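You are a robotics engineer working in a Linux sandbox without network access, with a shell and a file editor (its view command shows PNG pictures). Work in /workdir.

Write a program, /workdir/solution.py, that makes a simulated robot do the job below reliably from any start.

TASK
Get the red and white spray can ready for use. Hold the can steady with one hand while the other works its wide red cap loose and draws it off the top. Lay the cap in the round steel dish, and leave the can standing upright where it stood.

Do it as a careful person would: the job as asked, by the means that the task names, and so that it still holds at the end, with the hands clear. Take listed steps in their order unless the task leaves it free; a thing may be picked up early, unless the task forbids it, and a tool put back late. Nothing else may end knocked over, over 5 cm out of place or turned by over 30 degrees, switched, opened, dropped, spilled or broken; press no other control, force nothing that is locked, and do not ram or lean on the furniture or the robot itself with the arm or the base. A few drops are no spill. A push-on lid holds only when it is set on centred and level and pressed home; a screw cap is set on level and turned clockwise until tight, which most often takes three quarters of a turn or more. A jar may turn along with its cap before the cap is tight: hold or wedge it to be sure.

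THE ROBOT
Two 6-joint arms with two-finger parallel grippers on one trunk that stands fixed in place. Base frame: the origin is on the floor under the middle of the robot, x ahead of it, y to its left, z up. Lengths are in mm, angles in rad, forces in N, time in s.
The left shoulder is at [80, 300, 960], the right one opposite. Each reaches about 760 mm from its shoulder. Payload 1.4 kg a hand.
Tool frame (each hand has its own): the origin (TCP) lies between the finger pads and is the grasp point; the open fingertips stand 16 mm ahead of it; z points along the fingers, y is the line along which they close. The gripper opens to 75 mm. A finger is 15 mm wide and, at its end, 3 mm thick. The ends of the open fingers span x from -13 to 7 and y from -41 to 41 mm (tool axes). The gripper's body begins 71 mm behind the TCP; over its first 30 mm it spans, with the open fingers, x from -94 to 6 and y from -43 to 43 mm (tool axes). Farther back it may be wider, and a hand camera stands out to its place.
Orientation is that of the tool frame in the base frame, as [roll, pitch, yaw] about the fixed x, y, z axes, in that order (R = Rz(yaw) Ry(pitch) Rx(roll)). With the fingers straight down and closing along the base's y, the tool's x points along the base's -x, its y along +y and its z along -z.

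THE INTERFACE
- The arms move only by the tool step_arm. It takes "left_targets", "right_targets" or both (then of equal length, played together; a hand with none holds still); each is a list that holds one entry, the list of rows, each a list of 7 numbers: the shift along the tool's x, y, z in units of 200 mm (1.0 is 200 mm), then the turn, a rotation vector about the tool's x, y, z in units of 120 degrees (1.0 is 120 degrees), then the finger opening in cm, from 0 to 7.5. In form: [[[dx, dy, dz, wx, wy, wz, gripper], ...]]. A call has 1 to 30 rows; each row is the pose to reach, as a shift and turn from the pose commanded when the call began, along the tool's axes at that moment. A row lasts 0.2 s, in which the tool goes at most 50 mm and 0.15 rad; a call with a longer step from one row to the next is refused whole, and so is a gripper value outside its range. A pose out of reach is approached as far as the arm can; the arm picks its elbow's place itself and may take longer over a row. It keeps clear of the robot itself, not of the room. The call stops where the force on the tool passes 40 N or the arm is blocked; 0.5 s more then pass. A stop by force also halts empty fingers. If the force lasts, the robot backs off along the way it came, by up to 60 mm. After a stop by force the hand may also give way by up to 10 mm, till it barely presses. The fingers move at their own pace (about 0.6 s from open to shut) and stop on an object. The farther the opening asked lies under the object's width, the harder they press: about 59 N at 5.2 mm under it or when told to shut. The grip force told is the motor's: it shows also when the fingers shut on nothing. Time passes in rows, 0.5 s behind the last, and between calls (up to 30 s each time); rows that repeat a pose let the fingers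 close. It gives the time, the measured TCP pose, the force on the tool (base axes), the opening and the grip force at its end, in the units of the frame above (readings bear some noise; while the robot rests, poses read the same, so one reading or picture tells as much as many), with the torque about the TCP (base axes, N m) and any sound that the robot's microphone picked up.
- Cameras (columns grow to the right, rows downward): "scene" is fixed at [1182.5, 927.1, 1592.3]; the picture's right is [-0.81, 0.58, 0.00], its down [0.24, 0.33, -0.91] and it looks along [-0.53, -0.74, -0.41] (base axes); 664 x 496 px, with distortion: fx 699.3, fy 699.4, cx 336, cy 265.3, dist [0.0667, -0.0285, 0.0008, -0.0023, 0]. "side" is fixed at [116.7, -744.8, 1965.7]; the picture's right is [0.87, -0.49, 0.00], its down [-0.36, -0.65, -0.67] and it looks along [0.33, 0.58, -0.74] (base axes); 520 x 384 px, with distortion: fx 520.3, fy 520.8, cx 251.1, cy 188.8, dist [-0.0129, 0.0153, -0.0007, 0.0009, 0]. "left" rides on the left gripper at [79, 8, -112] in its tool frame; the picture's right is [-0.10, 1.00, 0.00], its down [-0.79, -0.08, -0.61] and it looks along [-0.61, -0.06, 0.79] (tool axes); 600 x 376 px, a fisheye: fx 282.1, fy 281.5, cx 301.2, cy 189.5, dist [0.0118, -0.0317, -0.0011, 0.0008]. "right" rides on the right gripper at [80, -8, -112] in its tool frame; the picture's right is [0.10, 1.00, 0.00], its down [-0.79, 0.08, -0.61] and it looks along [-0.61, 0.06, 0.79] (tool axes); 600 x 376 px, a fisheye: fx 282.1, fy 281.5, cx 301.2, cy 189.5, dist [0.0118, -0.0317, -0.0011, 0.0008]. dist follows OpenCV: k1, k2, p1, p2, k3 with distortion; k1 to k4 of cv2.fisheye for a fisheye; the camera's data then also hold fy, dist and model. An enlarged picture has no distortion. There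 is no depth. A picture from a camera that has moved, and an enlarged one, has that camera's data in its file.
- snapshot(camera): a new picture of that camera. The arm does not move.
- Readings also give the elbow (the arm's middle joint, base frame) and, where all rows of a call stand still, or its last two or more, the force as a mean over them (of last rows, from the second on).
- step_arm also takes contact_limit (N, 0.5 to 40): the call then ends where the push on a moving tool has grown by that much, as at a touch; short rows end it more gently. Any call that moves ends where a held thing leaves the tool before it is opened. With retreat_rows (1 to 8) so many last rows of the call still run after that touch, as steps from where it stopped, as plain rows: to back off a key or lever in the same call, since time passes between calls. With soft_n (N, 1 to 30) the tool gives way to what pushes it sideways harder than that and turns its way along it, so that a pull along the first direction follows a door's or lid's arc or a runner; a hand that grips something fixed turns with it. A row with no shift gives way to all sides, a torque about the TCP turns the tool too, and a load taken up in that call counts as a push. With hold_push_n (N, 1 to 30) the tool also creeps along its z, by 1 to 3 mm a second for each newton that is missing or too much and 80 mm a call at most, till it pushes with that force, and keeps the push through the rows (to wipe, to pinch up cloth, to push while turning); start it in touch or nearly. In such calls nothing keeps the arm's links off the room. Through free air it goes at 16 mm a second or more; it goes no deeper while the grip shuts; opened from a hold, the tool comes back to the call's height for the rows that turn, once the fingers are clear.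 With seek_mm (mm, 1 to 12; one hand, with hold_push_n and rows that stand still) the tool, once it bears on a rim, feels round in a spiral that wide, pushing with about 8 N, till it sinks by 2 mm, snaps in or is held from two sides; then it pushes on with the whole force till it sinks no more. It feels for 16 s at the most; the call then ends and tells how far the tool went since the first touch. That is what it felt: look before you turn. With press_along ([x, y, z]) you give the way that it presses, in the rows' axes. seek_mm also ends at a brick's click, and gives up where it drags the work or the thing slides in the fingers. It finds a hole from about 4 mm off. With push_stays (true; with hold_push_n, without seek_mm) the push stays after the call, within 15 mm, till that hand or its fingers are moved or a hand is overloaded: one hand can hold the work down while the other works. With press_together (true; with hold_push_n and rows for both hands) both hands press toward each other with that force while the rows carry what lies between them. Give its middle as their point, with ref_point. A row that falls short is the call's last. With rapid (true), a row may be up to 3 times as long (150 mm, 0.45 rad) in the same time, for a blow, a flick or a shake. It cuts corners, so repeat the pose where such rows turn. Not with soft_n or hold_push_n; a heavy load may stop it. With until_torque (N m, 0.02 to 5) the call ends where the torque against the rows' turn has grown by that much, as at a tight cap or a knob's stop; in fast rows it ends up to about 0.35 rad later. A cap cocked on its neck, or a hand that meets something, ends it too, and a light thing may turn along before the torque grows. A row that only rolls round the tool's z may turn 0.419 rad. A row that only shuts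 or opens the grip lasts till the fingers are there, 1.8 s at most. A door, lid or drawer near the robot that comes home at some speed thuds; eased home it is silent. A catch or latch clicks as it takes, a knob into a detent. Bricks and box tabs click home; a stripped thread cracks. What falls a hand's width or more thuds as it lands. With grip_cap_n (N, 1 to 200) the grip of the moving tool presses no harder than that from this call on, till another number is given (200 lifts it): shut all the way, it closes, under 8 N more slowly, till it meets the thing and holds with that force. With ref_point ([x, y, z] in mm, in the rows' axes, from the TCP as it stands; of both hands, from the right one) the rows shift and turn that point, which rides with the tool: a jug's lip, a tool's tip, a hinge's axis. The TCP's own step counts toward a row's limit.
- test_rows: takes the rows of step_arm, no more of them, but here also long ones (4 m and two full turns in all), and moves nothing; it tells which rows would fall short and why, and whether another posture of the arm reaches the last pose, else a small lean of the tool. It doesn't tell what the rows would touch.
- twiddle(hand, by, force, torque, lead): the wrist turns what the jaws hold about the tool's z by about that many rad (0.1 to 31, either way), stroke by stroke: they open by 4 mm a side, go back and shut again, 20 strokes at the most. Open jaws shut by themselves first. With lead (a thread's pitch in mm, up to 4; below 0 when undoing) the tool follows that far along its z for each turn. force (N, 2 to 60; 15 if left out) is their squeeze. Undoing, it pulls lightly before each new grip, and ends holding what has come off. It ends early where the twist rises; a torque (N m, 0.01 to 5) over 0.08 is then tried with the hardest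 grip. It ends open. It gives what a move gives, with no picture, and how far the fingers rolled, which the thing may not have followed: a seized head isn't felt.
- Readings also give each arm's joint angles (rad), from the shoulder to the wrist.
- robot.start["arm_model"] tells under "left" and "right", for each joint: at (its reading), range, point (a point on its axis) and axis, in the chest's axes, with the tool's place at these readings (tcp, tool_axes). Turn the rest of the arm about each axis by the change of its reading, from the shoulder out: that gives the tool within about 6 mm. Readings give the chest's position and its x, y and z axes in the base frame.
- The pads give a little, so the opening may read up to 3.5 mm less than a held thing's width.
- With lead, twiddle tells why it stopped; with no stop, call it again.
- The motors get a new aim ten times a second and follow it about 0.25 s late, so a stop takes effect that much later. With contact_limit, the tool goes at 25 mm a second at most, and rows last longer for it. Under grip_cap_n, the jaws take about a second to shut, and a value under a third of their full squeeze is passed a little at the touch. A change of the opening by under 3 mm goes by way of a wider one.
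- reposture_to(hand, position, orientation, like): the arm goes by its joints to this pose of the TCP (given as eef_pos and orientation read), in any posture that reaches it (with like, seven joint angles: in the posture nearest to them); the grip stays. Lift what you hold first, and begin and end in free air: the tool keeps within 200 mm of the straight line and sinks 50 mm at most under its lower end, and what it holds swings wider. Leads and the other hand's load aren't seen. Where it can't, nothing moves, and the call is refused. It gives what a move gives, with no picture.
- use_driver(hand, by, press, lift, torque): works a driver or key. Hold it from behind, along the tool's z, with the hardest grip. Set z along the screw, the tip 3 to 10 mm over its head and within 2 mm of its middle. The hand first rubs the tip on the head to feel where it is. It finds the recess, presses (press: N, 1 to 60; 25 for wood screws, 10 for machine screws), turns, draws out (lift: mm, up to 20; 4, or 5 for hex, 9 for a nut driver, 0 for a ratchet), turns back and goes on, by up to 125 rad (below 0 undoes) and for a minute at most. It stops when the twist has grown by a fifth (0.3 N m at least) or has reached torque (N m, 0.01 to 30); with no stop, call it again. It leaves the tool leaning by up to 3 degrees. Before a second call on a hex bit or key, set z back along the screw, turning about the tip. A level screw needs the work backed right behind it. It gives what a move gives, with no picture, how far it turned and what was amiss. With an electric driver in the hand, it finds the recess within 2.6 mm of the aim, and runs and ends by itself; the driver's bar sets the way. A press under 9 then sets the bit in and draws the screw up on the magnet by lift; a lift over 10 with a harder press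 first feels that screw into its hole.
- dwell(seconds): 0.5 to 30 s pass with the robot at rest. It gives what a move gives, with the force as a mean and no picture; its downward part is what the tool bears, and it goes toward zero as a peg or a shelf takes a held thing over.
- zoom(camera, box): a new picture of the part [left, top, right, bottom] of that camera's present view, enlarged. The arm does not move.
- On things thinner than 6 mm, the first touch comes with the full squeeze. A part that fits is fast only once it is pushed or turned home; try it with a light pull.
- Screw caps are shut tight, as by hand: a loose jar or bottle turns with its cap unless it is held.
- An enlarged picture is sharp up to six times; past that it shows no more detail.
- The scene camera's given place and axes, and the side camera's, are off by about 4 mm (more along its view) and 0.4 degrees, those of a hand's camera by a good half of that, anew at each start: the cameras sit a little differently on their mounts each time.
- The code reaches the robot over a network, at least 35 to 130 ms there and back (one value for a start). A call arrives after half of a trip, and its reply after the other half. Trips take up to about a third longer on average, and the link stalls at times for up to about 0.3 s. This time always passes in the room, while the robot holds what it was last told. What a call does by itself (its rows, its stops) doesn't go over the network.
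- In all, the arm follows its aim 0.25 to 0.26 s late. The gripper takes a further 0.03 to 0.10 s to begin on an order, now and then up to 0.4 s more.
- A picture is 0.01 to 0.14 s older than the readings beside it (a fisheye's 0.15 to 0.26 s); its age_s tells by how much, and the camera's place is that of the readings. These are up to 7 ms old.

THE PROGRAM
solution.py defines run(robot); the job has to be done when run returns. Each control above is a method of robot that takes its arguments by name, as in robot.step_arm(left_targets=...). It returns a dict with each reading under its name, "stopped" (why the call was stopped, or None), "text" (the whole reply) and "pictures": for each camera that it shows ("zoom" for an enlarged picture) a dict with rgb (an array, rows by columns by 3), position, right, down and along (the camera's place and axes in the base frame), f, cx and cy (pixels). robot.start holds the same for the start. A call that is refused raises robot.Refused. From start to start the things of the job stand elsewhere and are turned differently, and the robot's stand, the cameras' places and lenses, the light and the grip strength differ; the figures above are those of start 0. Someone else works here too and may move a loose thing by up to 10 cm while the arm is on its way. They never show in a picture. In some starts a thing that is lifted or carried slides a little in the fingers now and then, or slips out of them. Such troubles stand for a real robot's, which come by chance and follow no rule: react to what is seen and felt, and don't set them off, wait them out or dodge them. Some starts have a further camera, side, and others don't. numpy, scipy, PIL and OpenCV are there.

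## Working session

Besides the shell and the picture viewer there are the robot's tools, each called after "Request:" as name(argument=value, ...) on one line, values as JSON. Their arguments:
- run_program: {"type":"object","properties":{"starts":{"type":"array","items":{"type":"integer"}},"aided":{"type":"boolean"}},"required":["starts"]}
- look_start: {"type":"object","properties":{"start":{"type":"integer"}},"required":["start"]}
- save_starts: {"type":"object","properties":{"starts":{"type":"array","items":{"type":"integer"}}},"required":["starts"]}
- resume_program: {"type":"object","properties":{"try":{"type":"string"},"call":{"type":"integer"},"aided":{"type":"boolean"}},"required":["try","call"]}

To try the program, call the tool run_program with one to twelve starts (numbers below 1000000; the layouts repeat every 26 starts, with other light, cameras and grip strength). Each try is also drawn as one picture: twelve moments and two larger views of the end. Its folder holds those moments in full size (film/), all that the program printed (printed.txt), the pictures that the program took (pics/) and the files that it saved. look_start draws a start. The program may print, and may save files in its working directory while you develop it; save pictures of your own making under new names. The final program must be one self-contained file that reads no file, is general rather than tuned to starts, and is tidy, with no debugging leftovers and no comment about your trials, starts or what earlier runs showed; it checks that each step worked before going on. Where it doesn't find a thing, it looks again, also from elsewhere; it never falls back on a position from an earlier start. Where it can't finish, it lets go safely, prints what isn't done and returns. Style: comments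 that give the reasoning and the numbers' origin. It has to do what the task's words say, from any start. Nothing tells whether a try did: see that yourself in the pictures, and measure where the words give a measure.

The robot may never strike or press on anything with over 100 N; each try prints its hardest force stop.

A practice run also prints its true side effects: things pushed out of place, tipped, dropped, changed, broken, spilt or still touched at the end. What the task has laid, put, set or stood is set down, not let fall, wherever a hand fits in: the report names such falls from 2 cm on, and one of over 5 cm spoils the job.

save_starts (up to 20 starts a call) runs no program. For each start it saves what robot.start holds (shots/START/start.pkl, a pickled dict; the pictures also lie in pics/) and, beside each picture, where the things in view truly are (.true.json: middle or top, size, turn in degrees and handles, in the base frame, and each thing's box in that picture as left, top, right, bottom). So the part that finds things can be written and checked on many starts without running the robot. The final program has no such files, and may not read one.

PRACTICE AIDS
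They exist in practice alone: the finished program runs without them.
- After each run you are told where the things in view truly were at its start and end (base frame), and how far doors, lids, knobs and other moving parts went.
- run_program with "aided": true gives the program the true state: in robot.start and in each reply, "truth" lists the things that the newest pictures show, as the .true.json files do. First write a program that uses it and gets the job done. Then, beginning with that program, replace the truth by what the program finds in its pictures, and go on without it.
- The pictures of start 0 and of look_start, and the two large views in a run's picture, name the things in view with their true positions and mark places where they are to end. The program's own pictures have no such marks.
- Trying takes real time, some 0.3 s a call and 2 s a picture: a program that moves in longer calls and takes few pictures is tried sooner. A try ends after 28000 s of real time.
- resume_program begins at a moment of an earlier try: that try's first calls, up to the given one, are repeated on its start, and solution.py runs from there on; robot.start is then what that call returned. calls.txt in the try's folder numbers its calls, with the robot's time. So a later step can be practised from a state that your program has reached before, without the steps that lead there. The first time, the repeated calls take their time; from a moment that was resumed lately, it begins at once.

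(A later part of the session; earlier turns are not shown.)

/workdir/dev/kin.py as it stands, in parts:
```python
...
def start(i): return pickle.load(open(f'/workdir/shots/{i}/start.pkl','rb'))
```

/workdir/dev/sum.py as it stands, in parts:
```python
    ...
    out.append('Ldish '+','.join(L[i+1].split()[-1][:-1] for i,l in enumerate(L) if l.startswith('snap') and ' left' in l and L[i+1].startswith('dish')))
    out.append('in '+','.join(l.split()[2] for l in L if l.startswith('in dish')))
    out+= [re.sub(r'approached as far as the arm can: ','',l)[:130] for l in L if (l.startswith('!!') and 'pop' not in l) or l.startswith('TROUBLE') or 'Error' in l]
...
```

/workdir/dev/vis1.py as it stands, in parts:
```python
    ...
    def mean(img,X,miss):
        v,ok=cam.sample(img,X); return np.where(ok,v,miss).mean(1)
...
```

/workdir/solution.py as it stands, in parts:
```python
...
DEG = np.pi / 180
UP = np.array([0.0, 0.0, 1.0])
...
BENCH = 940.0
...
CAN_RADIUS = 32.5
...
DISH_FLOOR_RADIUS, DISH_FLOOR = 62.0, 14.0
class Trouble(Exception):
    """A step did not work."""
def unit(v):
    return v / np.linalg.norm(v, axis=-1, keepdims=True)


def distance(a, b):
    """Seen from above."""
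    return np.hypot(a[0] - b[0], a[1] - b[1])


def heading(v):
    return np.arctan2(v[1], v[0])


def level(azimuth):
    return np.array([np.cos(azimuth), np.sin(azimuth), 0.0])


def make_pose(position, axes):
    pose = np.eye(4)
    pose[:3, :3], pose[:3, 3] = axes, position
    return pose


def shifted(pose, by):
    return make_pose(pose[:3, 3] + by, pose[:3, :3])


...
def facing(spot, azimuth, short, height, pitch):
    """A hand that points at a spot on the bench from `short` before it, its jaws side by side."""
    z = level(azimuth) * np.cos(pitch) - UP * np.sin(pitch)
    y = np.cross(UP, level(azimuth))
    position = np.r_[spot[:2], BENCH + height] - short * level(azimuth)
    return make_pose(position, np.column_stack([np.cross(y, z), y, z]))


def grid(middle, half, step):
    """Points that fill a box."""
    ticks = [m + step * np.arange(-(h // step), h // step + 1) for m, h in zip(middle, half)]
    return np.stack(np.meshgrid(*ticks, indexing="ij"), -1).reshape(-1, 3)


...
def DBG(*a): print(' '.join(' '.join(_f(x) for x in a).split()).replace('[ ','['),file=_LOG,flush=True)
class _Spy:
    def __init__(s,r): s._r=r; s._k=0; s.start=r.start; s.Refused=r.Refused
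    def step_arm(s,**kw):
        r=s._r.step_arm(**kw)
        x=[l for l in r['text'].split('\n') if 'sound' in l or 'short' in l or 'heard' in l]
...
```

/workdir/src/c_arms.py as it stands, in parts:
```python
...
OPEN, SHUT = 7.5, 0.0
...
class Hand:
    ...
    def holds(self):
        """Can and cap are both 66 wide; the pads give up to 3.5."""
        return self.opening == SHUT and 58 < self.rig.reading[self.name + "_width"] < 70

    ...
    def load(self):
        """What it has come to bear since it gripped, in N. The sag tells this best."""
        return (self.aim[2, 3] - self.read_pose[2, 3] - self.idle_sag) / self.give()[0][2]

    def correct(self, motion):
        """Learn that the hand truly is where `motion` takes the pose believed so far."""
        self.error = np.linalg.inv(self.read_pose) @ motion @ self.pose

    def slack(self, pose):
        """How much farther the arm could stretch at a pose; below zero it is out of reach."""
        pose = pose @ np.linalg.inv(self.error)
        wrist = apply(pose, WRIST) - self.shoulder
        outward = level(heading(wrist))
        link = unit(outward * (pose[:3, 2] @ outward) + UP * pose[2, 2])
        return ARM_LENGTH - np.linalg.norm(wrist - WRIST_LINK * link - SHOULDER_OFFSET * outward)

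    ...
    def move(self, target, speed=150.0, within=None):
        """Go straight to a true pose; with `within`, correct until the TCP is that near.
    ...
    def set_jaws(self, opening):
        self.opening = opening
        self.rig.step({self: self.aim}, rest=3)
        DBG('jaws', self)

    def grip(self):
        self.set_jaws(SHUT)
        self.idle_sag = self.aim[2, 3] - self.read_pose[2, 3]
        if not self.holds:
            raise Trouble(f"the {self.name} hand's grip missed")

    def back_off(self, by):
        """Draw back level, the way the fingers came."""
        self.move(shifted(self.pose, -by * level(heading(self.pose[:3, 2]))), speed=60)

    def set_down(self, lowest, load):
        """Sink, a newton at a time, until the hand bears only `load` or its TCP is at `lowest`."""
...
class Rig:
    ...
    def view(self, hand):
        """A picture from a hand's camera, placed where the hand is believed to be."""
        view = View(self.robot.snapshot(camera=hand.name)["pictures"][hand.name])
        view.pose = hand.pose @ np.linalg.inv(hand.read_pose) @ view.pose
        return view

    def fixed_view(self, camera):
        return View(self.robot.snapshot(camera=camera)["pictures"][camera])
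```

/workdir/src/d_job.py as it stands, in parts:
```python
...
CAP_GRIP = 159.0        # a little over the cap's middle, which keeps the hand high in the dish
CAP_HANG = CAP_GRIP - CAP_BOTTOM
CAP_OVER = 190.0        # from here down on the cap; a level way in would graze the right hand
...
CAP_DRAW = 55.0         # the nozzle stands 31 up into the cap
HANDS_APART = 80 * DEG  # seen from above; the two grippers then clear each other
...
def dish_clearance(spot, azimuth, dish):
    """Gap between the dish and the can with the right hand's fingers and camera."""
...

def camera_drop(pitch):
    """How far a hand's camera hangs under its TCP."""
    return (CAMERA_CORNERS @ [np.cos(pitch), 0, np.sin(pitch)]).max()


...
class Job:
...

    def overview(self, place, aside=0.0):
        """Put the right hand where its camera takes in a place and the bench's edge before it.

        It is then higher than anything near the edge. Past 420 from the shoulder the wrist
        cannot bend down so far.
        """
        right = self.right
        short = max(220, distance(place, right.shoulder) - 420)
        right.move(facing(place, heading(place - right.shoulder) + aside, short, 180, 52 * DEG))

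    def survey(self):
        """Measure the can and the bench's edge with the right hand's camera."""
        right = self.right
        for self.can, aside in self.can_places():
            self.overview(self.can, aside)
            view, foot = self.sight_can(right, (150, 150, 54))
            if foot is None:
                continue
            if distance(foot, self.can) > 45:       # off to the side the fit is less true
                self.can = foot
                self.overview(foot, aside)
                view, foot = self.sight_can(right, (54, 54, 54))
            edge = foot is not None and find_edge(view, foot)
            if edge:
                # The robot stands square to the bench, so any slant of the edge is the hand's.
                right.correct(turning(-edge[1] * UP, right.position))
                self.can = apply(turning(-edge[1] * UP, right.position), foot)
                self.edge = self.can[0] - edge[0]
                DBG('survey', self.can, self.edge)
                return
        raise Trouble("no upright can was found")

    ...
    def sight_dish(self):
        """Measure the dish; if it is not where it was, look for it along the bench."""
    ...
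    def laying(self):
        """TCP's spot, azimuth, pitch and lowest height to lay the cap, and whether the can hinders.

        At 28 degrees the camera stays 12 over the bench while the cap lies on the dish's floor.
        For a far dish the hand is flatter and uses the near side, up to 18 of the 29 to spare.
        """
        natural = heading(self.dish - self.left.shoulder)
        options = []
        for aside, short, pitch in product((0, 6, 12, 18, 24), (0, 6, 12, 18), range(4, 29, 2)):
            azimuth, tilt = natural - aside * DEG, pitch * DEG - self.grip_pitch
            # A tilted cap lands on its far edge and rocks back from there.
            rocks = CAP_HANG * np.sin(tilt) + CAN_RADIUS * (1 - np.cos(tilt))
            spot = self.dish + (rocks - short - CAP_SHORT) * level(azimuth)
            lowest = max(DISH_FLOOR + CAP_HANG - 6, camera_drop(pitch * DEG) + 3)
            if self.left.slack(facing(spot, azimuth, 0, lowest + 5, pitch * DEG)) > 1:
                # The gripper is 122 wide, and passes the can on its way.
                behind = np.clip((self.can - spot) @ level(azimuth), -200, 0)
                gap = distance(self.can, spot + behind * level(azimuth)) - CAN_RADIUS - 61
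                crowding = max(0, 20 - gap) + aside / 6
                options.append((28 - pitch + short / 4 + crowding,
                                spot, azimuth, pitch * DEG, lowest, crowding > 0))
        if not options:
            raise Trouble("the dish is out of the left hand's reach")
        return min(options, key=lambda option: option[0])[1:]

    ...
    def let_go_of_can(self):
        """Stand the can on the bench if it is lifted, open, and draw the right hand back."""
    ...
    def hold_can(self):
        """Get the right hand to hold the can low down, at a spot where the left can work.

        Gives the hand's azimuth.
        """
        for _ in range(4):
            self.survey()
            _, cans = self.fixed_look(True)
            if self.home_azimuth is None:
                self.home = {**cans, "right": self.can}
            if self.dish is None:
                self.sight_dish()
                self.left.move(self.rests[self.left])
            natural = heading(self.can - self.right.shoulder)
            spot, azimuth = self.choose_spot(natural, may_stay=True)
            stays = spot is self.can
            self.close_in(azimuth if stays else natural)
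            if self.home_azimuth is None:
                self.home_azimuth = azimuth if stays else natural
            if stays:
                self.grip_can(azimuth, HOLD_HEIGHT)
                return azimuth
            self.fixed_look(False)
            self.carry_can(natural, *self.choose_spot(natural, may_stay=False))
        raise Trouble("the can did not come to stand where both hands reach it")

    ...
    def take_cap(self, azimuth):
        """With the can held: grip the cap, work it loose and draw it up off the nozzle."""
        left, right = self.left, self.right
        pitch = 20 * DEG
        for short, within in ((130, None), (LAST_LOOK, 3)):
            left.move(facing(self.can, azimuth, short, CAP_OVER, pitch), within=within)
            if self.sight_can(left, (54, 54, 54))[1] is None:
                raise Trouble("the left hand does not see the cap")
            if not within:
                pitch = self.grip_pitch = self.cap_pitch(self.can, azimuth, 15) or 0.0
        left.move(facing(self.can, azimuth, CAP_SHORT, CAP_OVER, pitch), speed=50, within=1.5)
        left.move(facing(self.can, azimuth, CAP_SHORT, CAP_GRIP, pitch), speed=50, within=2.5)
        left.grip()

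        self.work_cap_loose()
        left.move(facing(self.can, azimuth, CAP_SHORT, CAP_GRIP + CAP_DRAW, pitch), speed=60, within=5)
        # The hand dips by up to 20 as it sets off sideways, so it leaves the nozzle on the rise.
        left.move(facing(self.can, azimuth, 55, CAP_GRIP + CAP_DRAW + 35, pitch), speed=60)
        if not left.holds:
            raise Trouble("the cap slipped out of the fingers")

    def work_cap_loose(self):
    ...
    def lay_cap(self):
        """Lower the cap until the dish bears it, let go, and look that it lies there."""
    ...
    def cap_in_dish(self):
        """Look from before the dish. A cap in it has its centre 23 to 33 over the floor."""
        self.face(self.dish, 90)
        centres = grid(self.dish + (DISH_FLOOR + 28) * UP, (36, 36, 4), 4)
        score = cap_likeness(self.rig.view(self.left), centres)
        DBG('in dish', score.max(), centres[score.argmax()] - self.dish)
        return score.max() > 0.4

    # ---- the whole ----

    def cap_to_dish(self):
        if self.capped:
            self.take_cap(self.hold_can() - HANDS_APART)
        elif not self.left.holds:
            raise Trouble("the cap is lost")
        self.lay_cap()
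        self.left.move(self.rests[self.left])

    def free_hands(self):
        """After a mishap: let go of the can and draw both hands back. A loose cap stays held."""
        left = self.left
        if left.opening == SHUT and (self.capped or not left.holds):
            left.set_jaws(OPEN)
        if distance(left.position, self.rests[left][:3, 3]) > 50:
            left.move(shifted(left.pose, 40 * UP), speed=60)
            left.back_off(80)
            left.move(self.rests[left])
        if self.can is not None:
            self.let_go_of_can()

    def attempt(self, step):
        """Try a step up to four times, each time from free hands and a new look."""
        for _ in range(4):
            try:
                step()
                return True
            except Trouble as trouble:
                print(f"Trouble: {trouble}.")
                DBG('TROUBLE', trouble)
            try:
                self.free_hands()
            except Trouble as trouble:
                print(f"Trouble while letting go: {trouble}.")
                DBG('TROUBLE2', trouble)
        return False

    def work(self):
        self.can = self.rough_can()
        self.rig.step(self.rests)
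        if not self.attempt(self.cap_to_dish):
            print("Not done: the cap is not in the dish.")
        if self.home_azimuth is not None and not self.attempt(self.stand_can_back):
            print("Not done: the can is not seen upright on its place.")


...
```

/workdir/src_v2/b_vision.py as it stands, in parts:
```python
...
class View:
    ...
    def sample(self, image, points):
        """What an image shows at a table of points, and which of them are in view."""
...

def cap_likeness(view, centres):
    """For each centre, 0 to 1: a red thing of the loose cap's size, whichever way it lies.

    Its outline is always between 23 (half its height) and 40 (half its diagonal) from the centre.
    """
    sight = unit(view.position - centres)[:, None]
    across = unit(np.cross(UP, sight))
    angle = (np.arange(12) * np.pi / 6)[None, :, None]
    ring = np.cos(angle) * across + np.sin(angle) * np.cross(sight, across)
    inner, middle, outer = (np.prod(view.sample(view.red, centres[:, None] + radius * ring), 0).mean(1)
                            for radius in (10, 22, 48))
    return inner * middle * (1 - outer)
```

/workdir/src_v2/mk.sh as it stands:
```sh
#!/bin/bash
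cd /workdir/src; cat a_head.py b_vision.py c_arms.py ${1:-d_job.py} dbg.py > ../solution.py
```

Request:
run_program(starts=[54,59,65,69,71,73,80,85,91,95,97,99], aided=true)

```text
start 54: the program ran to its end; ended at 69 s after 55 calls; force stops 0; side effects: none; picture: runs/020_start54/film.png
truly, at the start (base frame, mm): penetrating oil can middle [520.0, -81.0, 1021.0], turned -111.0 degrees; parts dish top [618.0, 107.0, 954.0], turned 173.0 degrees; steel parts dish middle [618.0, 107.0, 961.0], turned 173.0 degrees; lid middle [520.0, -81.0, 1093.0], turned -111.0 degrees
truly, at the end (base frame, mm): penetrating oil can middle [520.0, -79.0, 1021.0], turned -109.0 degrees; parts dish top [618.0, 107.0, 954.0], turned 173.0 degrees; lid middle [614.0, 112.0, 977.0], turned -82.0 degrees; steel parts dish middle [618.0, 107.0, 961.0], turned 173.0 degrees
truly, parts that move: shaft handwheel turns from 0 (shut) to 360 (open) degrees: -0 at the start, -0 to -0 on the way, -0 at the end; hex cover bolt turns from 0 (shut) to 180 (open) degrees: 0 at the start, 0 to 0 on the way, 0 at the end

start 59: the program ran to its end; ended at 70 s after 55 calls; force stops 0; side effects: none; picture: runs/020_start59/film.png
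truly, at the start (base frame, mm): penetrating oil can middle [522.0, -40.0, 1021.0], turned 115.0 degrees; parts dish top [567.0, 197.0, 954.0], turned -5.0 degrees; steel parts dish middle [567.0, 197.0, 961.0], turned -5.0 degrees; lid middle [522.0, -40.0, 1093.0], turned 115.0 degrees
truly, at the end (base frame, mm): penetrating oil can middle [523.0, -43.0, 1021.0], turned 113.0 degrees; parts dish top [567.0, 197.0, 954.0], turned -5.0 degrees; lid middle [560.0, 198.0, 977.0], turned 164.0 degrees; steel parts dish middle [567.0, 197.0, 961.0], turned -5.0 degrees
truly, parts that move: shaft handwheel turns from 0 (shut) to 360 (open) degrees: -0 at the start, -0 to -0 on the way, -0 at the end

start 65: the program ran to its end; ended at 69 s after 54 calls; force stops 0; side effects: none; picture: runs/020_start65/film.png
truly, at the start (base frame, mm): penetrating oil can middle [588.0, -67.0, 1021.0], turned 42.0 degrees; parts dish top [613.0, 168.0, 954.0], turned 5.0 degrees; steel parts dish middle [613.0, 168.0, 961.0], turned 5.0 degrees; lid middle [588.0, -67.0, 1093.0], turned 42.0 degrees
truly, at the end (base frame, mm): penetrating oil can middle [588.0, -67.0, 1021.0], turned 42.0 degrees; parts dish top [613.0, 168.0, 954.0], turned 5.0 degrees; lid middle [620.0, 167.0, 977.0], turned 76.0 degrees; steel parts dish middle [613.0, 168.0, 961.0], turned 5.0 degrees
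truly, parts that move: shaft handwheel turns from 0 (shut) to 360 (open) degrees: -0 at the start, -0 to -0 on the way, -0 at the end; hex cover bolt turns from 0 (shut) to 180 (open) degrees: 0 at the start, 0 to 0 on the way, 0 at the end

start 69: the program ran to its end; ended at 74 s after 60 calls; force stops 0; side effects: none; picture: runs/020_start69/film.png
truly, at the start (base frame, mm): penetrating oil can middle [536.0, -84.0, 1021.0], turned 23.0 degrees; parts dish top [620.0, 85.0, 954.0], turned -28.0 degrees; lid middle [536.0, -84.0, 1093.0], turned 23.0 degrees; steel parts dish middle [620.0, 85.0, 961.0], turned -28.0 degrees
truly, at the end (base frame, mm): penetrating oil can middle [541.0, -81.0, 1021.0], turned 17.0 degrees; parts dish top [620.0, 85.0, 954.0], turned -28.0 degrees; lid middle [627.0, 87.0, 977.0], turned 45.0 degrees; steel parts dish middle [620.0, 85.0, 961.0], turned -28.0 degrees
truly, parts that move: shaft handwheel turns from 0 (shut) to 360 (open) degrees: -0 at the start, -0 to -0 on the way, -0 at the end

start 71: the program ran to its end; ended at 70 s after 54 calls; force stops 0; side effects: none; picture: runs/020_start71/film.png
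truly, at the start (base frame, mm): penetrating oil can middle [621.0, -98.0, 1021.0], turned 70.0 degrees; parts dish top [688.0, 132.0, 954.0], turned -34.0 degrees; steel parts dish middle [688.0, 132.0, 961.0], turned -34.0 degrees; lid middle [621.0, -98.0, 1093.0], turned 70.0 degrees
truly, at the end (base frame, mm): penetrating oil can middle [620.0, -96.0, 1021.0], turned 70.0 degrees; parts dish top [688.0, 132.0, 954.0], turned -34.0 degrees; lid middle [682.0, 133.0, 977.0], turned 102.0 degrees; steel parts dish middle [688.0, 132.0, 961.0], turned -34.0 degrees
truly, parts that move: shaft handwheel turns from 0 (shut) to 360 (open) degrees: -0 at the start, -0 to -0 on the way, -0 at the end; hex cover bolt turns from 0 (shut) to 180 (open) degrees: 0 at the start, 0 to 0 on the way, 0 at the end

start 73: the program ran to its end; ended at 69 s after 55 calls; force stops 0; side effects: none; picture: runs/020_start73/film.png
truly, at the start (base frame, mm): penetrating oil can middle [603.0, -39.0, 1021.0], turned 137.0 degrees; parts dish top [695.0, 106.0, 954.0], turned 8.0 degrees; steel parts dish middle [695.0, 106.0, 961.0], turned 8.0 degrees; lid middle [603.0, -39.0, 1093.0], turned 137.0 degrees
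truly, at the end (base frame, mm): penetrating oil can middle [608.0, -42.0, 1021.0], turned 133.0 degrees; parts dish top [695.0, 106.0, 954.0], turned 8.0 degrees; lid middle [686.0, 120.0, 977.0], turned 172.0 degrees; steel parts dish middle [695.0, 106.0, 961.0], turned 8.0 degrees; orange flat screwdriver middle [830.0, -202.0, 953.0], turned -86.0 degrees
truly, parts that move: shaft handwheel turns from 0 (shut) to 360 (open) degrees: -0 at the start, -0 to -0 on the way, -0 at the end; hex cover bolt turns from 0 (shut) to 180 (open) degrees: 0 at the start, 0 to 0 on the way, 0 at the end

start 80: the program ran to its end; ended at 68 s after 52 calls; force stops 0; side effects: none; picture: runs/020_start80/film.png
truly, at the start (base frame, mm): penetrating oil can middle [520.0, -81.0, 1021.0], turned -111.0 degrees; parts dish top [618.0, 107.0, 954.0], turned 173.0 degrees; steel parts dish middle [618.0, 107.0, 961.0], turned 173.0 degrees; lid middle [520.0, -81.0, 1093.0], turned -111.0 degrees
truly, at the end (base frame, mm): penetrating oil can middle [519.0, -81.0, 1021.0], turned -110.0 degrees; parts dish top [618.0, 107.0, 954.0], turned 173.0 degrees; lid middle [619.0, 109.0, 977.0], turned -78.0 degrees; steel parts dish middle [618.0, 107.0, 961.0], turned 173.0 degrees
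truly, parts that move: shaft handwheel turns from 0 (shut) to 360 (open) degrees: -0 at the start, -0 to -0 on the way, -0 at the end; hex cover bolt turns from 0 (shut) to 180 (open) degrees: 0 at the start, 0 to 0 on the way, 0 at the end

start 85: the program ran to its end; ended at 66 s after 53 calls; force stops 0; side effects: none; picture: runs/020_start85/film.png
truly, at the start (base frame, mm): penetrating oil can middle [522.0, -40.0, 1021.0], turned 115.0 degrees; parts dish top [567.0, 197.0, 954.0], turned -5.0 degrees; steel parts dish middle [567.0, 197.0, 961.0], turned -5.0 degrees; lid middle [522.0, -40.0, 1093.0], turned 115.0 degrees
truly, at the end (base frame, mm): penetrating oil can middle [519.0, -35.0, 1021.0], turned 116.0 degrees; parts dish top [567.0, 197.0, 954.0], turned -5.0 degrees; lid middle [565.0, 200.0, 977.0], turned 154.0 degrees; steel parts dish middle [567.0, 197.0, 961.0], turned -5.0 degrees
truly, parts that move: shaft handwheel turns from 0 (shut) to 360 (open) degrees: -0 at the start, -0 to -0 on the way, -0 at the end

start 91: the program ran to its end; ended at 76 s after 61 calls; force stops 0; side effects: none; picture: runs/020_start91/film.png
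truly, at the start (base frame, mm): penetrating oil can middle [588.0, -67.0, 1021.0], turned 42.0 degrees; parts dish top [613.0, 168.0, 954.0], turned 5.0 degrees; steel parts dish middle [613.0, 168.0, 961.0], turned 5.0 degrees; lid middle [588.0, -67.0, 1093.0], turned 42.0 degrees
truly, at the end (base frame, mm): penetrating oil can middle [587.0, -64.0, 1021.0], turned 41.0 degrees; parts dish top [613.0, 168.0, 954.0], turned 5.0 degrees; lid middle [611.0, 162.0, 977.0], turned 72.0 degrees; steel parts dish middle [613.0, 168.0, 961.0], turned 5.0 degrees
truly, parts that move: shaft handwheel turns from 0 (shut) to 360 (open) degrees: -0 at the start, -0 to -0 on the way, -0 at the end; hex cover bolt turns from 0 (shut) to 180 (open) degrees: 0 at the start, 0 to 0 on the way, 0 at the end

start 95: the program ran to its end; ended at 69 s after 56 calls; force stops 0; side effects: none; picture: runs/020_start95/film.png
truly, at the start (base frame, mm): penetrating oil can middle [536.0, -84.0, 1021.0], turned 23.0 degrees; parts dish top [620.0, 85.0, 954.0], turned -28.0 degrees; lid middle [536.0, -84.0, 1093.0], turned 23.0 degrees; steel parts dish middle [620.0, 85.0, 961.0], turned -28.0 degrees
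truly, at the end (base frame, mm): penetrating oil can middle [535.0, -82.0, 1021.0], turned 24.0 degrees; parts dish top [620.0, 85.0, 954.0], turned -28.0 degrees; lid middle [627.0, 84.0, 977.0], turned 37.0 degrees; steel parts dish middle [620.0, 85.0, 961.0], turned -28.0 degrees
truly, parts that move: shaft handwheel turns from 0 (shut) to 360 (open) degrees: -0 at the start, -0 to -0 on the way, -0 at the end

start 97: the program ran to its end; ended at 70 s after 55 calls; force stops 0; side effects: none; picture: runs/020_start97/film.png
truly, at the start (base frame, mm): penetrating oil can middle [621.0, -98.0, 1021.0], turned 70.0 degrees; parts dish top [688.0, 132.0, 954.0], turned -34.0 degrees; steel parts dish middle [688.0, 132.0, 961.0], turned -34.0 degrees; lid middle [621.0, -98.0, 1093.0], turned 70.0 degrees
truly, at the end (base frame, mm): penetrating oil can middle [618.0, -96.0, 1021.0], turned 72.0 degrees; parts dish top [688.0, 132.0, 954.0], turned -34.0 degrees; lid middle [688.0, 130.0, 977.0], turned 110.0 degrees; steel parts dish middle [688.0, 132.0, 961.0], turned -34.0 degrees
truly, parts that move: shaft handwheel turns from 0 (shut) to 360 (open) degrees: -0 at the start, -0 to -0 on the way, -0 at the end; hex cover bolt turns from 0 (shut) to 180 (open) degrees: 0 at the start, 0 to 0 on the way, 0 at the end

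start 99: the program ran to its end; ended at 79 s after 61 calls; force stops 0; side effects: none; picture: runs/020_start99/film.png
truly, at the start (base frame, mm): penetrating oil can middle [603.0, -39.0, 1021.0], turned 137.0 degrees; parts dish top [695.0, 106.0, 954.0], turned 8.0 degrees; steel parts dish middle [695.0, 106.0, 961.0], turned 8.0 degrees; lid middle [603.0, -39.0, 1093.0], turned 137.0 degrees
truly, at the end (base frame, mm): penetrating oil can middle [598.0, -43.0, 1021.0], turned 135.0 degrees; parts dish top [695.0, 106.0, 954.0], turned 8.0 degrees; lid middle [683.0, 115.0, 977.0], turned 172.0 degrees; steel parts dish middle [695.0, 106.0, 961.0], turned 8.0 degrees
truly, parts that move: shaft handwheel turns from 0 (shut) to 360 (open) degrees: -0 at the start, -0 to -0 on the way, -0 at the end; hex cover bolt turns from 0 (shut) to 180 (open) degrees: 0 at the start, 0 to 0 on the way, 0 at the end
```

```bash
cd /workdir; python3 dev/sum.py 020; cat > dev/moved.py <<'EOF'
import glob,pickle,sys,numpy as np
for d in sorted(glob.glob('/workdir/runs/0*_*')):
    if int(d.split('/')[-1][:3])<int(sys.argv[1]): continue
    seen={}
    for f in sorted(glob.glob(d+'/s*.pkl')):
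        for x in pickle.load(open(f,'rb')).get('truth',[]):
            c=x.get('centre') or x.get('top')
            if c: seen.setdefault(x['name'],[]).append(c)
    out=[(n,np.ptp(np.array(v),axis=0)) for n,v in seen.items() if n not in('lid','penetrating oil can') and np.ptp(np.array(v),axis=0).max()>3]
    if out: print(d,out)
print(list(seen))
EOF
python3 dev/moved.py 14
```

```text
start54 | tilt1 q0.83 pull 2.40 | carries 0 | home 1 | Ldish 0.63 | in 1.00
start59 | tilt1 q0.81 pull 2.40 | carries 0 | home 4 | Ldish 0.57 | in 1.00
start65 | tilt0 q0.78 pull 2.40 | carries 0 | home 0 | Ldish 0.54 | in 1.00
start69 | tilt0 q0.72 pull 2.40 | carries 0 | home 5 | Ldish 0.53 | in 1.00
start71 | tilt0 q0.79 pull 2.40 | carries 0 | home 2 | Ldish 0.58 | in 0.99
start73 | tilt0 q0.80 pull 3.60 | carries 0 | home 6 | Ldish 0.67 | in 0.93 | !! None (left hand out of reach, row 4 (row 4: the arm is stretched; short by 4.0 mm and 0.017 rad))
start80 | tilt1 q0.79 pull 2.40 | carries 0 | home 1 | Ldish 0.60 | in 1.00
start85 | tilt1 q0.78 pull 2.40 | carries 0 | home 6 | Ldish 0.58 | in 0.99
start91 | tilt1 q0.85 pull 4.80 | carries 0 | home 3 | Ldish 0.58 | in 1.00
start95 | tilt0 q0.80 pull 1.20 | carries 0 | home 1 | Ldish 0.57 | in 1.00
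start97 | tilt0 q0.78 pull 3.60 | carries 0 | home 3 | Ldish 0.56 | in 1.00
start99 | tilt1 q0.84 pull 6.00 | carries 0 | home 6 | Ldish 0.63 | in 0.99 | !! None (left hand out of reach, row 4 (row 4: the arm is stretched; short by 5.0 mm and 0.017 rad))
['penetrating oil can', 'parts dish', 'steel parts dish', 'lid', 'orange flat screwdriver', 'broad plastic scraper', 'shaft handwheel', 'microfibre cloth']
```

```bash
cd /workdir/src; python3 - <<'EOF'
p='b_vision.py'; s=open(p).read()
a=s.index('\n\ndef cap_likeness')
s=s[:a].rstrip('\n')+'''


def find_cap(view, centres):
    """Among given centres, that of a red thing of the cap's size, whichever way it lies; or None.

    Its outline is always between 23 (half its height) and 40 (half its diagonal) from the centre.
    """
    sight = unit(view.position - centres)[:, None]
    across = unit(np.cross(UP, sight))
    angle = (np.arange(12) * np.pi / 6)[None, :, None]
    ring = np.cos(angle) * across + np.sin(angle) * np.cross(sight, across)
    inner, middle, rim, outer = (
        np.prod(view.sample(view.red, centres[:, None] + radius * ring), 0).mean(1)
        for radius in (10, 22, 28, 48))
    score = inner * middle * (1 - outer)
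    DBG('cap', score.max(), centres[score.argmax()])
    if score.max() < 0.4:
        return None
    # The score has a flat top; the ring nearest the outline finds the middle of it.
    score *= 1 + rim
    near = np.linalg.norm(centres - centres[score.argmax()], axis=1) < 30
    return centres[near & (score > 0.92 * score.max())].mean(0)
'''
open(p,'w').write(s)

p='c_arms.py'; s=open(p).read()
s=s.replace('''        """Can and cap are both 66 wide; the pads give up to 3.5."""
        return self.opening == SHUT and 58 < self.rig.reading[self.name + "_width"] < 70''',
'''        """Can and cap are 66 wide, the cap is 45 high, and the pads give up to 3.5."""
        return self.opening == SHUT and 40 < self.rig.reading[self.name + "_width"] < 71''')
open(p,'w').write(s)

p='d_job.py'; s=open(p).read()
s=s.replace('''    def overview(self, place, aside=0.0):
        """Put the right hand where its camera takes in a place and the bench's edge before it.
''','''    def overview(self, hand, place, aside=0.0):
        """Put a hand where its camera takes in a place and the bench's edge before it.
''')
s=s.replace('''        right = self.right
        short = max(220, distance(place, right.shoulder) - 420)
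        right.move(facing(place, heading(place - right.shoulder) + aside, short, 180, 52 * DEG))''','''        short = max(220, distance(place, hand.shoulder) - 420)
        hand.move(facing(place, heading(place - hand.shoulder) + aside, short, 180, 52 * DEG))''')
s=s.replace("self.overview(self.can, aside)","self.overview(right, self.can, aside)").replace("self.overview(foot, aside)","self.overview(right, foot, aside)")
s=s.replace('''def camera_drop(pitch):''','''def passing_gap(spot, azimuth, thing):
    """How near a thing's centre is to the gripper, 122 wide, on its way in to a spot."""
    behind = np.clip((thing - spot) @ level(azimuth), -200, 0)
    return distance(thing, spot + behind * level(azimuth)) - 61


def camera_drop(pitch):''')
s=s.replace('''                # The gripper is 122 wide, and passes the can on its way.
                behind = np.clip((self.can - spot) @ level(azimuth), -200, 0)
                gap = distance(self.can, spot + behind * level(azimuth)) - CAN_RADIUS - 61
''','''                gap = passing_gap(spot, azimuth, self.can) - CAN_RADIUS
''')
s=s.replace('''        left.move(facing(self.can, azimuth, 55, CAP_GRIP + CAP_DRAW + 35, pitch), speed=60)
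        if not left.holds:
            raise Trouble("the cap slipped out of the fingers")
''','''        left.move(facing(self.can + [0, 70, 0], azimuth, 0, CAP_GRIP + CAP_DRAW + 35, pitch), speed=60)
        self.check_cap_held()

    def check_cap_held(self):
        if not self.left.holds:
            raise Trouble("the cap slipped out of the fingers")
''')
s=s.replace('''        self.sight_dish()
        spot, azimuth, pitch, lowest, _ = self.laying()''','''        self.sight_dish()
        self.check_cap_held()
        spot, azimuth, pitch, lowest, _ = self.laying()''')
s=s.replace('''        if not left.holds:
            raise Trouble("the cap slipped out of the fingers")
        left.set_down''','''        self.check_cap_held()
        left.set_down''')
s=s.replace('''        score = cap_likeness(self.rig.view(self.left), centres)
        DBG('in dish', score.max(), centres[score.argmax()] - self.dish)
        return score.max() > 0.4
''','''        return find_cap(self.rig.view(self.left), centres) is not None

    def cap_on_can(self):
        self.overview(self.right, self.can)
        centres = grid(self.can + CAP_GRIP * UP, (30, 30, 18), 6)
        return find_cap(self.rig.view(self.right), centres) is not None

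    def cap_on_bench(self):
        """The centre of a cap that has got away: by the fixed cameras, else from along the edge."""
        centres = grid((self.edge + 140, 50, BENCH + CAP_CENTRE), (140, 400, 0), 4)
        centres = centres[np.linalg.norm((centres - self.can)[:, :2], axis=1) > 55]
        for camera in self.rig.fixed_cameras:
            cap = find_cap(self.rig.fixed_view(camera), centres)
            if cap is not None:
                return cap + self.camera_offsets.get(camera, 0)
        for y in (250, 100, -50):
            self.overview(self.left, np.array([self.edge + 120, y, BENCH]))
            cap = find_cap(self.rig.view(self.left), centres)
            if cap is not None:
                return cap
        raise Trouble("the cap was not found")

    def pick_up_cap(self, cap):
        """Take the cap off the bench, from the side that keeps clearest of the can and the dish."""
        left = self.left
        pitch = self.grip_pitch = 33 * DEG      # the camera hangs 18 under the TCP
        gaps = {azimuth: min(passing_gap(cap, azimuth, self.can) - CAN_RADIUS,
                             dish_clearance(cap, azimuth, self.dish), 15)
                for azimuth in heading(cap - left.shoulder) + np.radians([0, 15, -15, 30, -30, 45, -45])
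                if left.slack(facing(cap, azimuth, 0, CAP_CENTRE + 5, pitch)) > 0}
        if max(gaps.values(), default=-np.inf) < -15:
            raise Trouble("the cap lies where the left hand cannot get at it")
        azimuth = max(gaps, key=gaps.get)
        for short, height in ((90, 120), (45, 75)):
            left.move(facing(cap, azimuth, short, height, pitch), speed=100, within=3)
            # This camera tells the side and the height well, but hardly the distance.
            across = grid((0, 0, 0), (0, 50, 36), 2) @ Rotation.from_euler("z", azimuth).as_matrix().T
            cap = find_cap(self.rig.view(left), cap + across)
            if cap is None:
                raise Trouble("the left hand does not see the cap")
            left.correct(make_pose(UP * (BENCH + CAP_CENTRE - cap[2]), np.eye(3)))
            cap[2] = BENCH + CAP_CENTRE
        left.move(facing(cap, azimuth, 30, CAP_CENTRE + 30, pitch), speed=50, within=1.5)
        left.move(facing(cap, azimuth, -5, CAP_CENTRE + 3, pitch), speed=50, within=3)
        left.grip()
        left.move(facing(cap, azimuth, 40, 120, 20 * DEG), speed=60)
        self.check_cap_held()
''')
s=s.replace('''CAP_HANG =''','''CAP_CENTRE = 28.0       # of a loose cap: 23 over what it stands on, or 33 if it lies on its side
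CAP_HANG =''')
s=s.replace('''        """Look from before the dish. A cap in it has its centre 23 to 33 over the floor."""
''','').replace("(DISH_FLOOR + 28)","(DISH_FLOOR + CAP_CENTRE)")
a=s.index('    def cap_to_dish(self):'); b=s.index('    def attempt(self, step):')
s=s[:a]+'''    def cap_to_dish(self):
        """Bring the cap into the dish from wherever it is."""
        if not self.capped and not self.left.holds:
            if self.cap_in_dish():
                return
            self.left.move(self.rests[self.left])
            self.capped = self.cap_on_can()
            if not self.capped:
                self.pick_up_cap(self.cap_on_bench())
        if self.capped:
            self.take_cap(self.hold_can() - HANDS_APART)
        self.lay_cap()

    def park_left(self):
        """Take the left hand out of the way. A cap still in it is first set on the bench."""
        left = self.left
        if left.holds:
            spot = np.array([self.edge + 50, left.shoulder[1] + 60, BENCH])
            for height in (120, 70):
                left.move(facing(spot, 0, 0, height, 33 * DEG), speed=100)
            left.set_down(BENCH + 20, left.load - 1.1)
            left.set_jaws(OPEN)
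            left.move(shifted(left.pose, 80 * UP), speed=60)
        left.move(self.rests[left])

    def free_hands(self):
        """After a mishap: let go of the can and draw both hands back. A loose cap stays held."""
        left = self.left
        if left.opening == SHUT and (self.capped or not left.holds):
            left.set_jaws(OPEN)
        if distance(left.position, self.rests[left][:3, 3]) > 50:
            left.move(shifted(left.pose, 40 * UP), speed=60)
            if not left.holds:
                left.back_off(80)
                left.move(self.rests[left])
        if self.can is not None:
            self.let_go_of_can()

'''+s[b:]
s=s.replace('''            print("Not done: the cap is not in the dish.")
''','''            print("Not done: the cap is not in the dish.")
        self.attempt(self.park_left)
''')
open(p,'w').write(s)
EOF
cat > drop.py <<'EOF'


# dev only: opens the left fingers at some moment after the cap is off, once
_step0=_Spy.step_arm
def _step(s,**kw):
    if not hasattr(s,'_when'):
        s._when=int(abs(s.start['pictures']['scene']['rgb'].astype(int).sum()))%4; s._n=None; DBG('DROP at',s._when)
    if s._n is not None and 'left_targets' in kw:
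        s._n+=1
        if s._n==s._when+2:
            rows=kw['left_targets'][0]
            for r in rows[len(rows)//3:-1]: r[6]=7.5
            rows+= [rows[-1]]*2
            DBG('DROP')
    r=_step0(s,**kw)
    if 'heard: pop' in r['text'] and s._n is None: s._n=0
    return r
_Spy.step_arm=_step
EOF
./mk.sh; cat drop.py >> ../solution.py; sed -i "s/l.split()\[2\] for l in L if l.startswith('in dish')/l.split()[1] for l in L if l.startswith('cap ')/" ../dev/sum.py
```

```text
(no output)
```

Request:
run_program(starts=[54,59,65,69,71,73,80,85], aided=true)

```text
start 54: the program ran to its end; ended at 160 s after 176 calls; force stops 0; side effects: none; picture: runs/021_start54/film.png
truly, at the start (base frame, mm): penetrating oil can middle [520.0, -81.0, 1021.0], turned -111.0 degrees; parts dish top [618.0, 107.0, 954.0], turned 173.0 degrees; steel parts dish middle [618.0, 107.0, 961.0], turned 173.0 degrees; lid middle [520.0, -81.0, 1093.0], turned -111.0 degrees
truly, at the end (base frame, mm): penetrating oil can middle [524.0, -79.0, 1021.0], turned -90.0 degrees; parts dish top [618.0, 107.0, 954.0], turned 173.0 degrees; lid middle [517.0, -59.0, 1092.0], turned -85.0 degrees; steel parts dish middle [618.0, 107.0, 961.0], turned 173.0 degrees; orange flat screwdriver middle [780.0, -202.0, 953.0], turned -86.0 degrees; broad plastic scraper middle [776.0, -2.0, 942.0], turned -87.0 degrees
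truly, parts that move: shaft handwheel turns from 0 (shut) to 360 (open) degrees: -0 at the start, -0 to -0 on the way, -0 at the end; hex cover bolt turns from 0 (shut) to 180 (open) degrees: 0 at the start, 0 to 0 on the way, 0 at the end
Trouble: the cap slipped out of the fingers.
Trouble: the right hand did not get to its place.
Trouble: no upright can was found.
Trouble: no upright can was found.
Not done: the cap is not in the dish.
Trouble: no upright can was found.
Trouble: no upright can was found.
Trouble: no upright can was found.
Trouble: no upright can was found.
Not done: the can is not seen upright on its place.

start 59: the program ran to its end; ended at 128 s after 96 calls; force stops 0; side effects: none; picture: runs/021_start59/film.png
truly, at the start (base frame, mm): penetrating oil can middle [522.0, -40.0, 1021.0], turned 115.0 degrees; parts dish top [567.0, 197.0, 954.0], turned -5.0 degrees; steel parts dish middle [567.0, 197.0, 961.0], turned -5.0 degrees; lid middle [522.0, -40.0, 1093.0], turned 115.0 degrees
truly, at the end (base frame, mm): penetrating oil can middle [526.0, -43.0, 1021.0], turned 110.0 degrees; parts dish top [567.0, 197.0, 954.0], turned -5.0 degrees; lid middle [572.0, 197.0, 977.0], turned 164.0 degrees; steel parts dish middle [567.0, 197.0, 961.0], turned -5.0 degrees
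truly, parts that move: shaft handwheel turns from 0 (shut) to 360 (open) degrees: -0 at the start, -0 to -0 on the way, -0 at the end
Trouble: the cap slipped out of the fingers.

start 65: the program ran to its end; ended at 130 s after 100 calls; force stops 0; side effects: none; picture: runs/021_start65/film.png
truly, at the start (base frame, mm): penetrating oil can middle [588.0, -67.0, 1021.0], turned 42.0 degrees; parts dish top [613.0, 168.0, 954.0], turned 5.0 degrees; steel parts dish middle [613.0, 168.0, 961.0], turned 5.0 degrees; lid middle [588.0, -67.0, 1093.0], turned 42.0 degrees
truly, at the end (base frame, mm): penetrating oil can middle [591.0, -63.0, 1021.0], turned 38.0 degrees; parts dish top [613.0, 168.0, 954.0], turned 5.0 degrees; lid middle [613.0, 168.0, 977.0], turned 73.0 degrees; steel parts dish middle [613.0, 168.0, 961.0], turned 5.0 degrees
truly, parts that move: shaft handwheel turns from 0 (shut) to 360 (open) degrees: -0 at the start, -0 to -0 on the way, -0 at the end; hex cover bolt turns from 0 (shut) to 180 (open) degrees: 0 at the start, 0 to 0 on the way, 0 at the end
Trouble: the cap slipped out of the fingers.

start 69: the program ran to its end; ended at 140 s after 109 calls; force stops 0; side effects: none; picture: runs/021_start69/film.png
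truly, at the start (base frame, mm): penetrating oil can middle [536.0, -84.0, 1021.0], turned 23.0 degrees; parts dish top [620.0, 85.0, 954.0], turned -28.0 degrees; lid middle [536.0, -84.0, 1093.0], turned 23.0 degrees; steel parts dish middle [620.0, 85.0, 961.0], turned -28.0 degrees
truly, at the end (base frame, mm): penetrating oil can middle [542.0, -75.0, 1021.0], turned 15.0 degrees; parts dish top [620.0, 85.0, 954.0], turned -28.0 degrees; lid middle [629.0, 96.0, 977.0], turned 53.0 degrees; steel parts dish middle [620.0, 85.0, 961.0], turned -28.0 degrees
truly, parts that move: shaft handwheel turns from 0 (shut) to 360 (open) degrees: -0 at the start, -0 to -0 on the way, -0 at the end
Trouble: the cap slipped out of the fingers.

start 71: the program ran to its end; ended at 107 s after 83 calls; force stops 0; side effects: none; picture: runs/021_start71/film.png
truly, at the start (base frame, mm): penetrating oil can middle [621.0, -98.0, 1021.0], turned 70.0 degrees; parts dish top [688.0, 132.0, 954.0], turned -34.0 degrees; steel parts dish middle [688.0, 132.0, 961.0], turned -34.0 degrees; lid middle [621.0, -98.0, 1093.0], turned 70.0 degrees
truly, at the end (base frame, mm): penetrating oil can middle [620.0, -97.0, 1021.0], turned 71.0 degrees; parts dish top [688.0, 132.0, 954.0], turned -34.0 degrees; lid middle [625.0, -107.0, 1094.0], turned 70.0 degrees; steel parts dish middle [688.0, 132.0, 961.0], turned -34.0 degrees
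truly, parts that move: shaft handwheel turns from 0 (shut) to 360 (open) degrees: -0 at the start, -0 to -0 on the way, -0 at the end; hex cover bolt turns from 0 (shut) to 180 (open) degrees: 0 at the start, 0 to 0 on the way, 0 at the end
Trouble: the cap slipped out of the fingers.
Trouble: the can is not where it was.
Trouble: the can is not where it was.
Trouble: the can is not where it was.
Not done: the cap is not in the dish.

start 73: the program ran to its end; ended at 139 s after 107 calls; force stops 1, the hardest at 45 N; side effects: none; picture: runs/021_start73/film.png
truly, at the start (base frame, mm): penetrating oil can middle [603.0, -39.0, 1021.0], turned 137.0 degrees; parts dish top [695.0, 106.0, 954.0], turned 8.0 degrees; steel parts dish middle [695.0, 106.0, 961.0], turned 8.0 degrees; lid middle [603.0, -39.0, 1093.0], turned 137.0 degrees
truly, at the end (base frame, mm): penetrating oil can middle [631.0, -40.0, 1021.0], turned 108.0 degrees; parts dish top [695.0, 106.0, 954.0], turned 8.0 degrees; lid middle [611.0, -34.0, 1092.0], turned 102.0 degrees; steel parts dish middle [695.0, 106.0, 961.0], turned 8.0 degrees; broad plastic scraper middle [826.0, -2.0, 942.0], turned -87.0 degrees; orange flat screwdriver middle [830.0, -202.0, 953.0], turned -86.0 degrees; shaft handwheel middle [950.0, -153.0, 1019.0], turned to -0.0 degrees (shut 0.0, open 360.0)
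truly, parts that move: shaft handwheel turns from 0 (shut) to 360 (open) degrees: -0 at the start, -0 to -0 on the way, -0 at the end; hex cover bolt turns from 0 (shut) to 180 (open) degrees: 0 at the start, 0 to 0 on the way, 0 at the end
Trouble: the cap slipped out of the fingers.
Trouble: the can is not where it was.
Trouble: the can is not where it was.
Trouble: a move was stopped (stopped in row 2 (right hand): the force on the tool passed its limit at 45 N (the readings are from after the stop); the commanded pose is now the measured one).
Not done: the cap is not in the dish.
Trouble: the can is not where it was.
Trouble: the can is not where it was.
Trouble: the can is not where it was.
Trouble: the can is not where it was.
Not done: the can is not seen upright on its place.

start 80: the program ran to its end; ended at 116 s after 89 calls; force stops 0; side effects: spray lubricant/cap on the floor; spray lubricant/cap was dropped, not set down; picture: runs/021_start80/film.png
truly, at the start (base frame, mm): penetrating oil can middle [520.0, -81.0, 1021.0], turned -111.0 degrees; parts dish top [618.0, 107.0, 954.0], turned 173.0 degrees; steel parts dish middle [618.0, 107.0, 961.0], turned 173.0 degrees; lid middle [520.0, -81.0, 1093.0], turned -111.0 degrees
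truly, at the end (base frame, mm): penetrating oil can middle [520.0, -82.0, 1021.0], turned -111.0 degrees; parts dish top [618.0, 107.0, 954.0], turned 173.0 degrees; steel parts dish middle [618.0, 107.0, 961.0], turned 173.0 degrees
truly, parts that move: shaft handwheel turns from 0 (shut) to 360 (open) degrees: -0 at the start, -0 to -0 on the way, -0 at the end; hex cover bolt turns from 0 (shut) to 180 (open) degrees: 0 at the start, 0 to 0 on the way, 0 at the end
Trouble: the cap slipped out of the fingers.
Trouble: the cap lies where the left hand cannot get at it.
Trouble: the cap lies where the left hand cannot get at it.
Trouble: the cap lies where the left hand cannot get at it.
Not done: the cap is not in the dish.

start 85: the program ran to its end; ended at 72 s after 53 calls; force stops 0; side effects: none; picture: runs/021_start85/film.png
truly, at the start (base frame, mm): penetrating oil can middle [522.0, -40.0, 1021.0], turned 115.0 degrees; parts dish top [567.0, 197.0, 954.0], turned -5.0 degrees; steel parts dish middle [567.0, 197.0, 961.0], turned -5.0 degrees; lid middle [522.0, -40.0, 1093.0], turned 115.0 degrees
truly, at the end (base frame, mm): penetrating oil can middle [521.0, -36.0, 1021.0], turned 117.0 degrees; parts dish top [567.0, 197.0, 954.0], turned -5.0 degrees; lid middle [544.0, 199.0, 977.0], turned 156.0 degrees; steel parts dish middle [567.0, 197.0, 961.0], turned -5.0 degrees
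truly, parts that move: shaft handwheel turns from 0 (shut) to 360 (open) degrees: -0 at the start, -0 to -0 on the way, -0 at the end
Trouble: the cap slipped out of the fingers.
```

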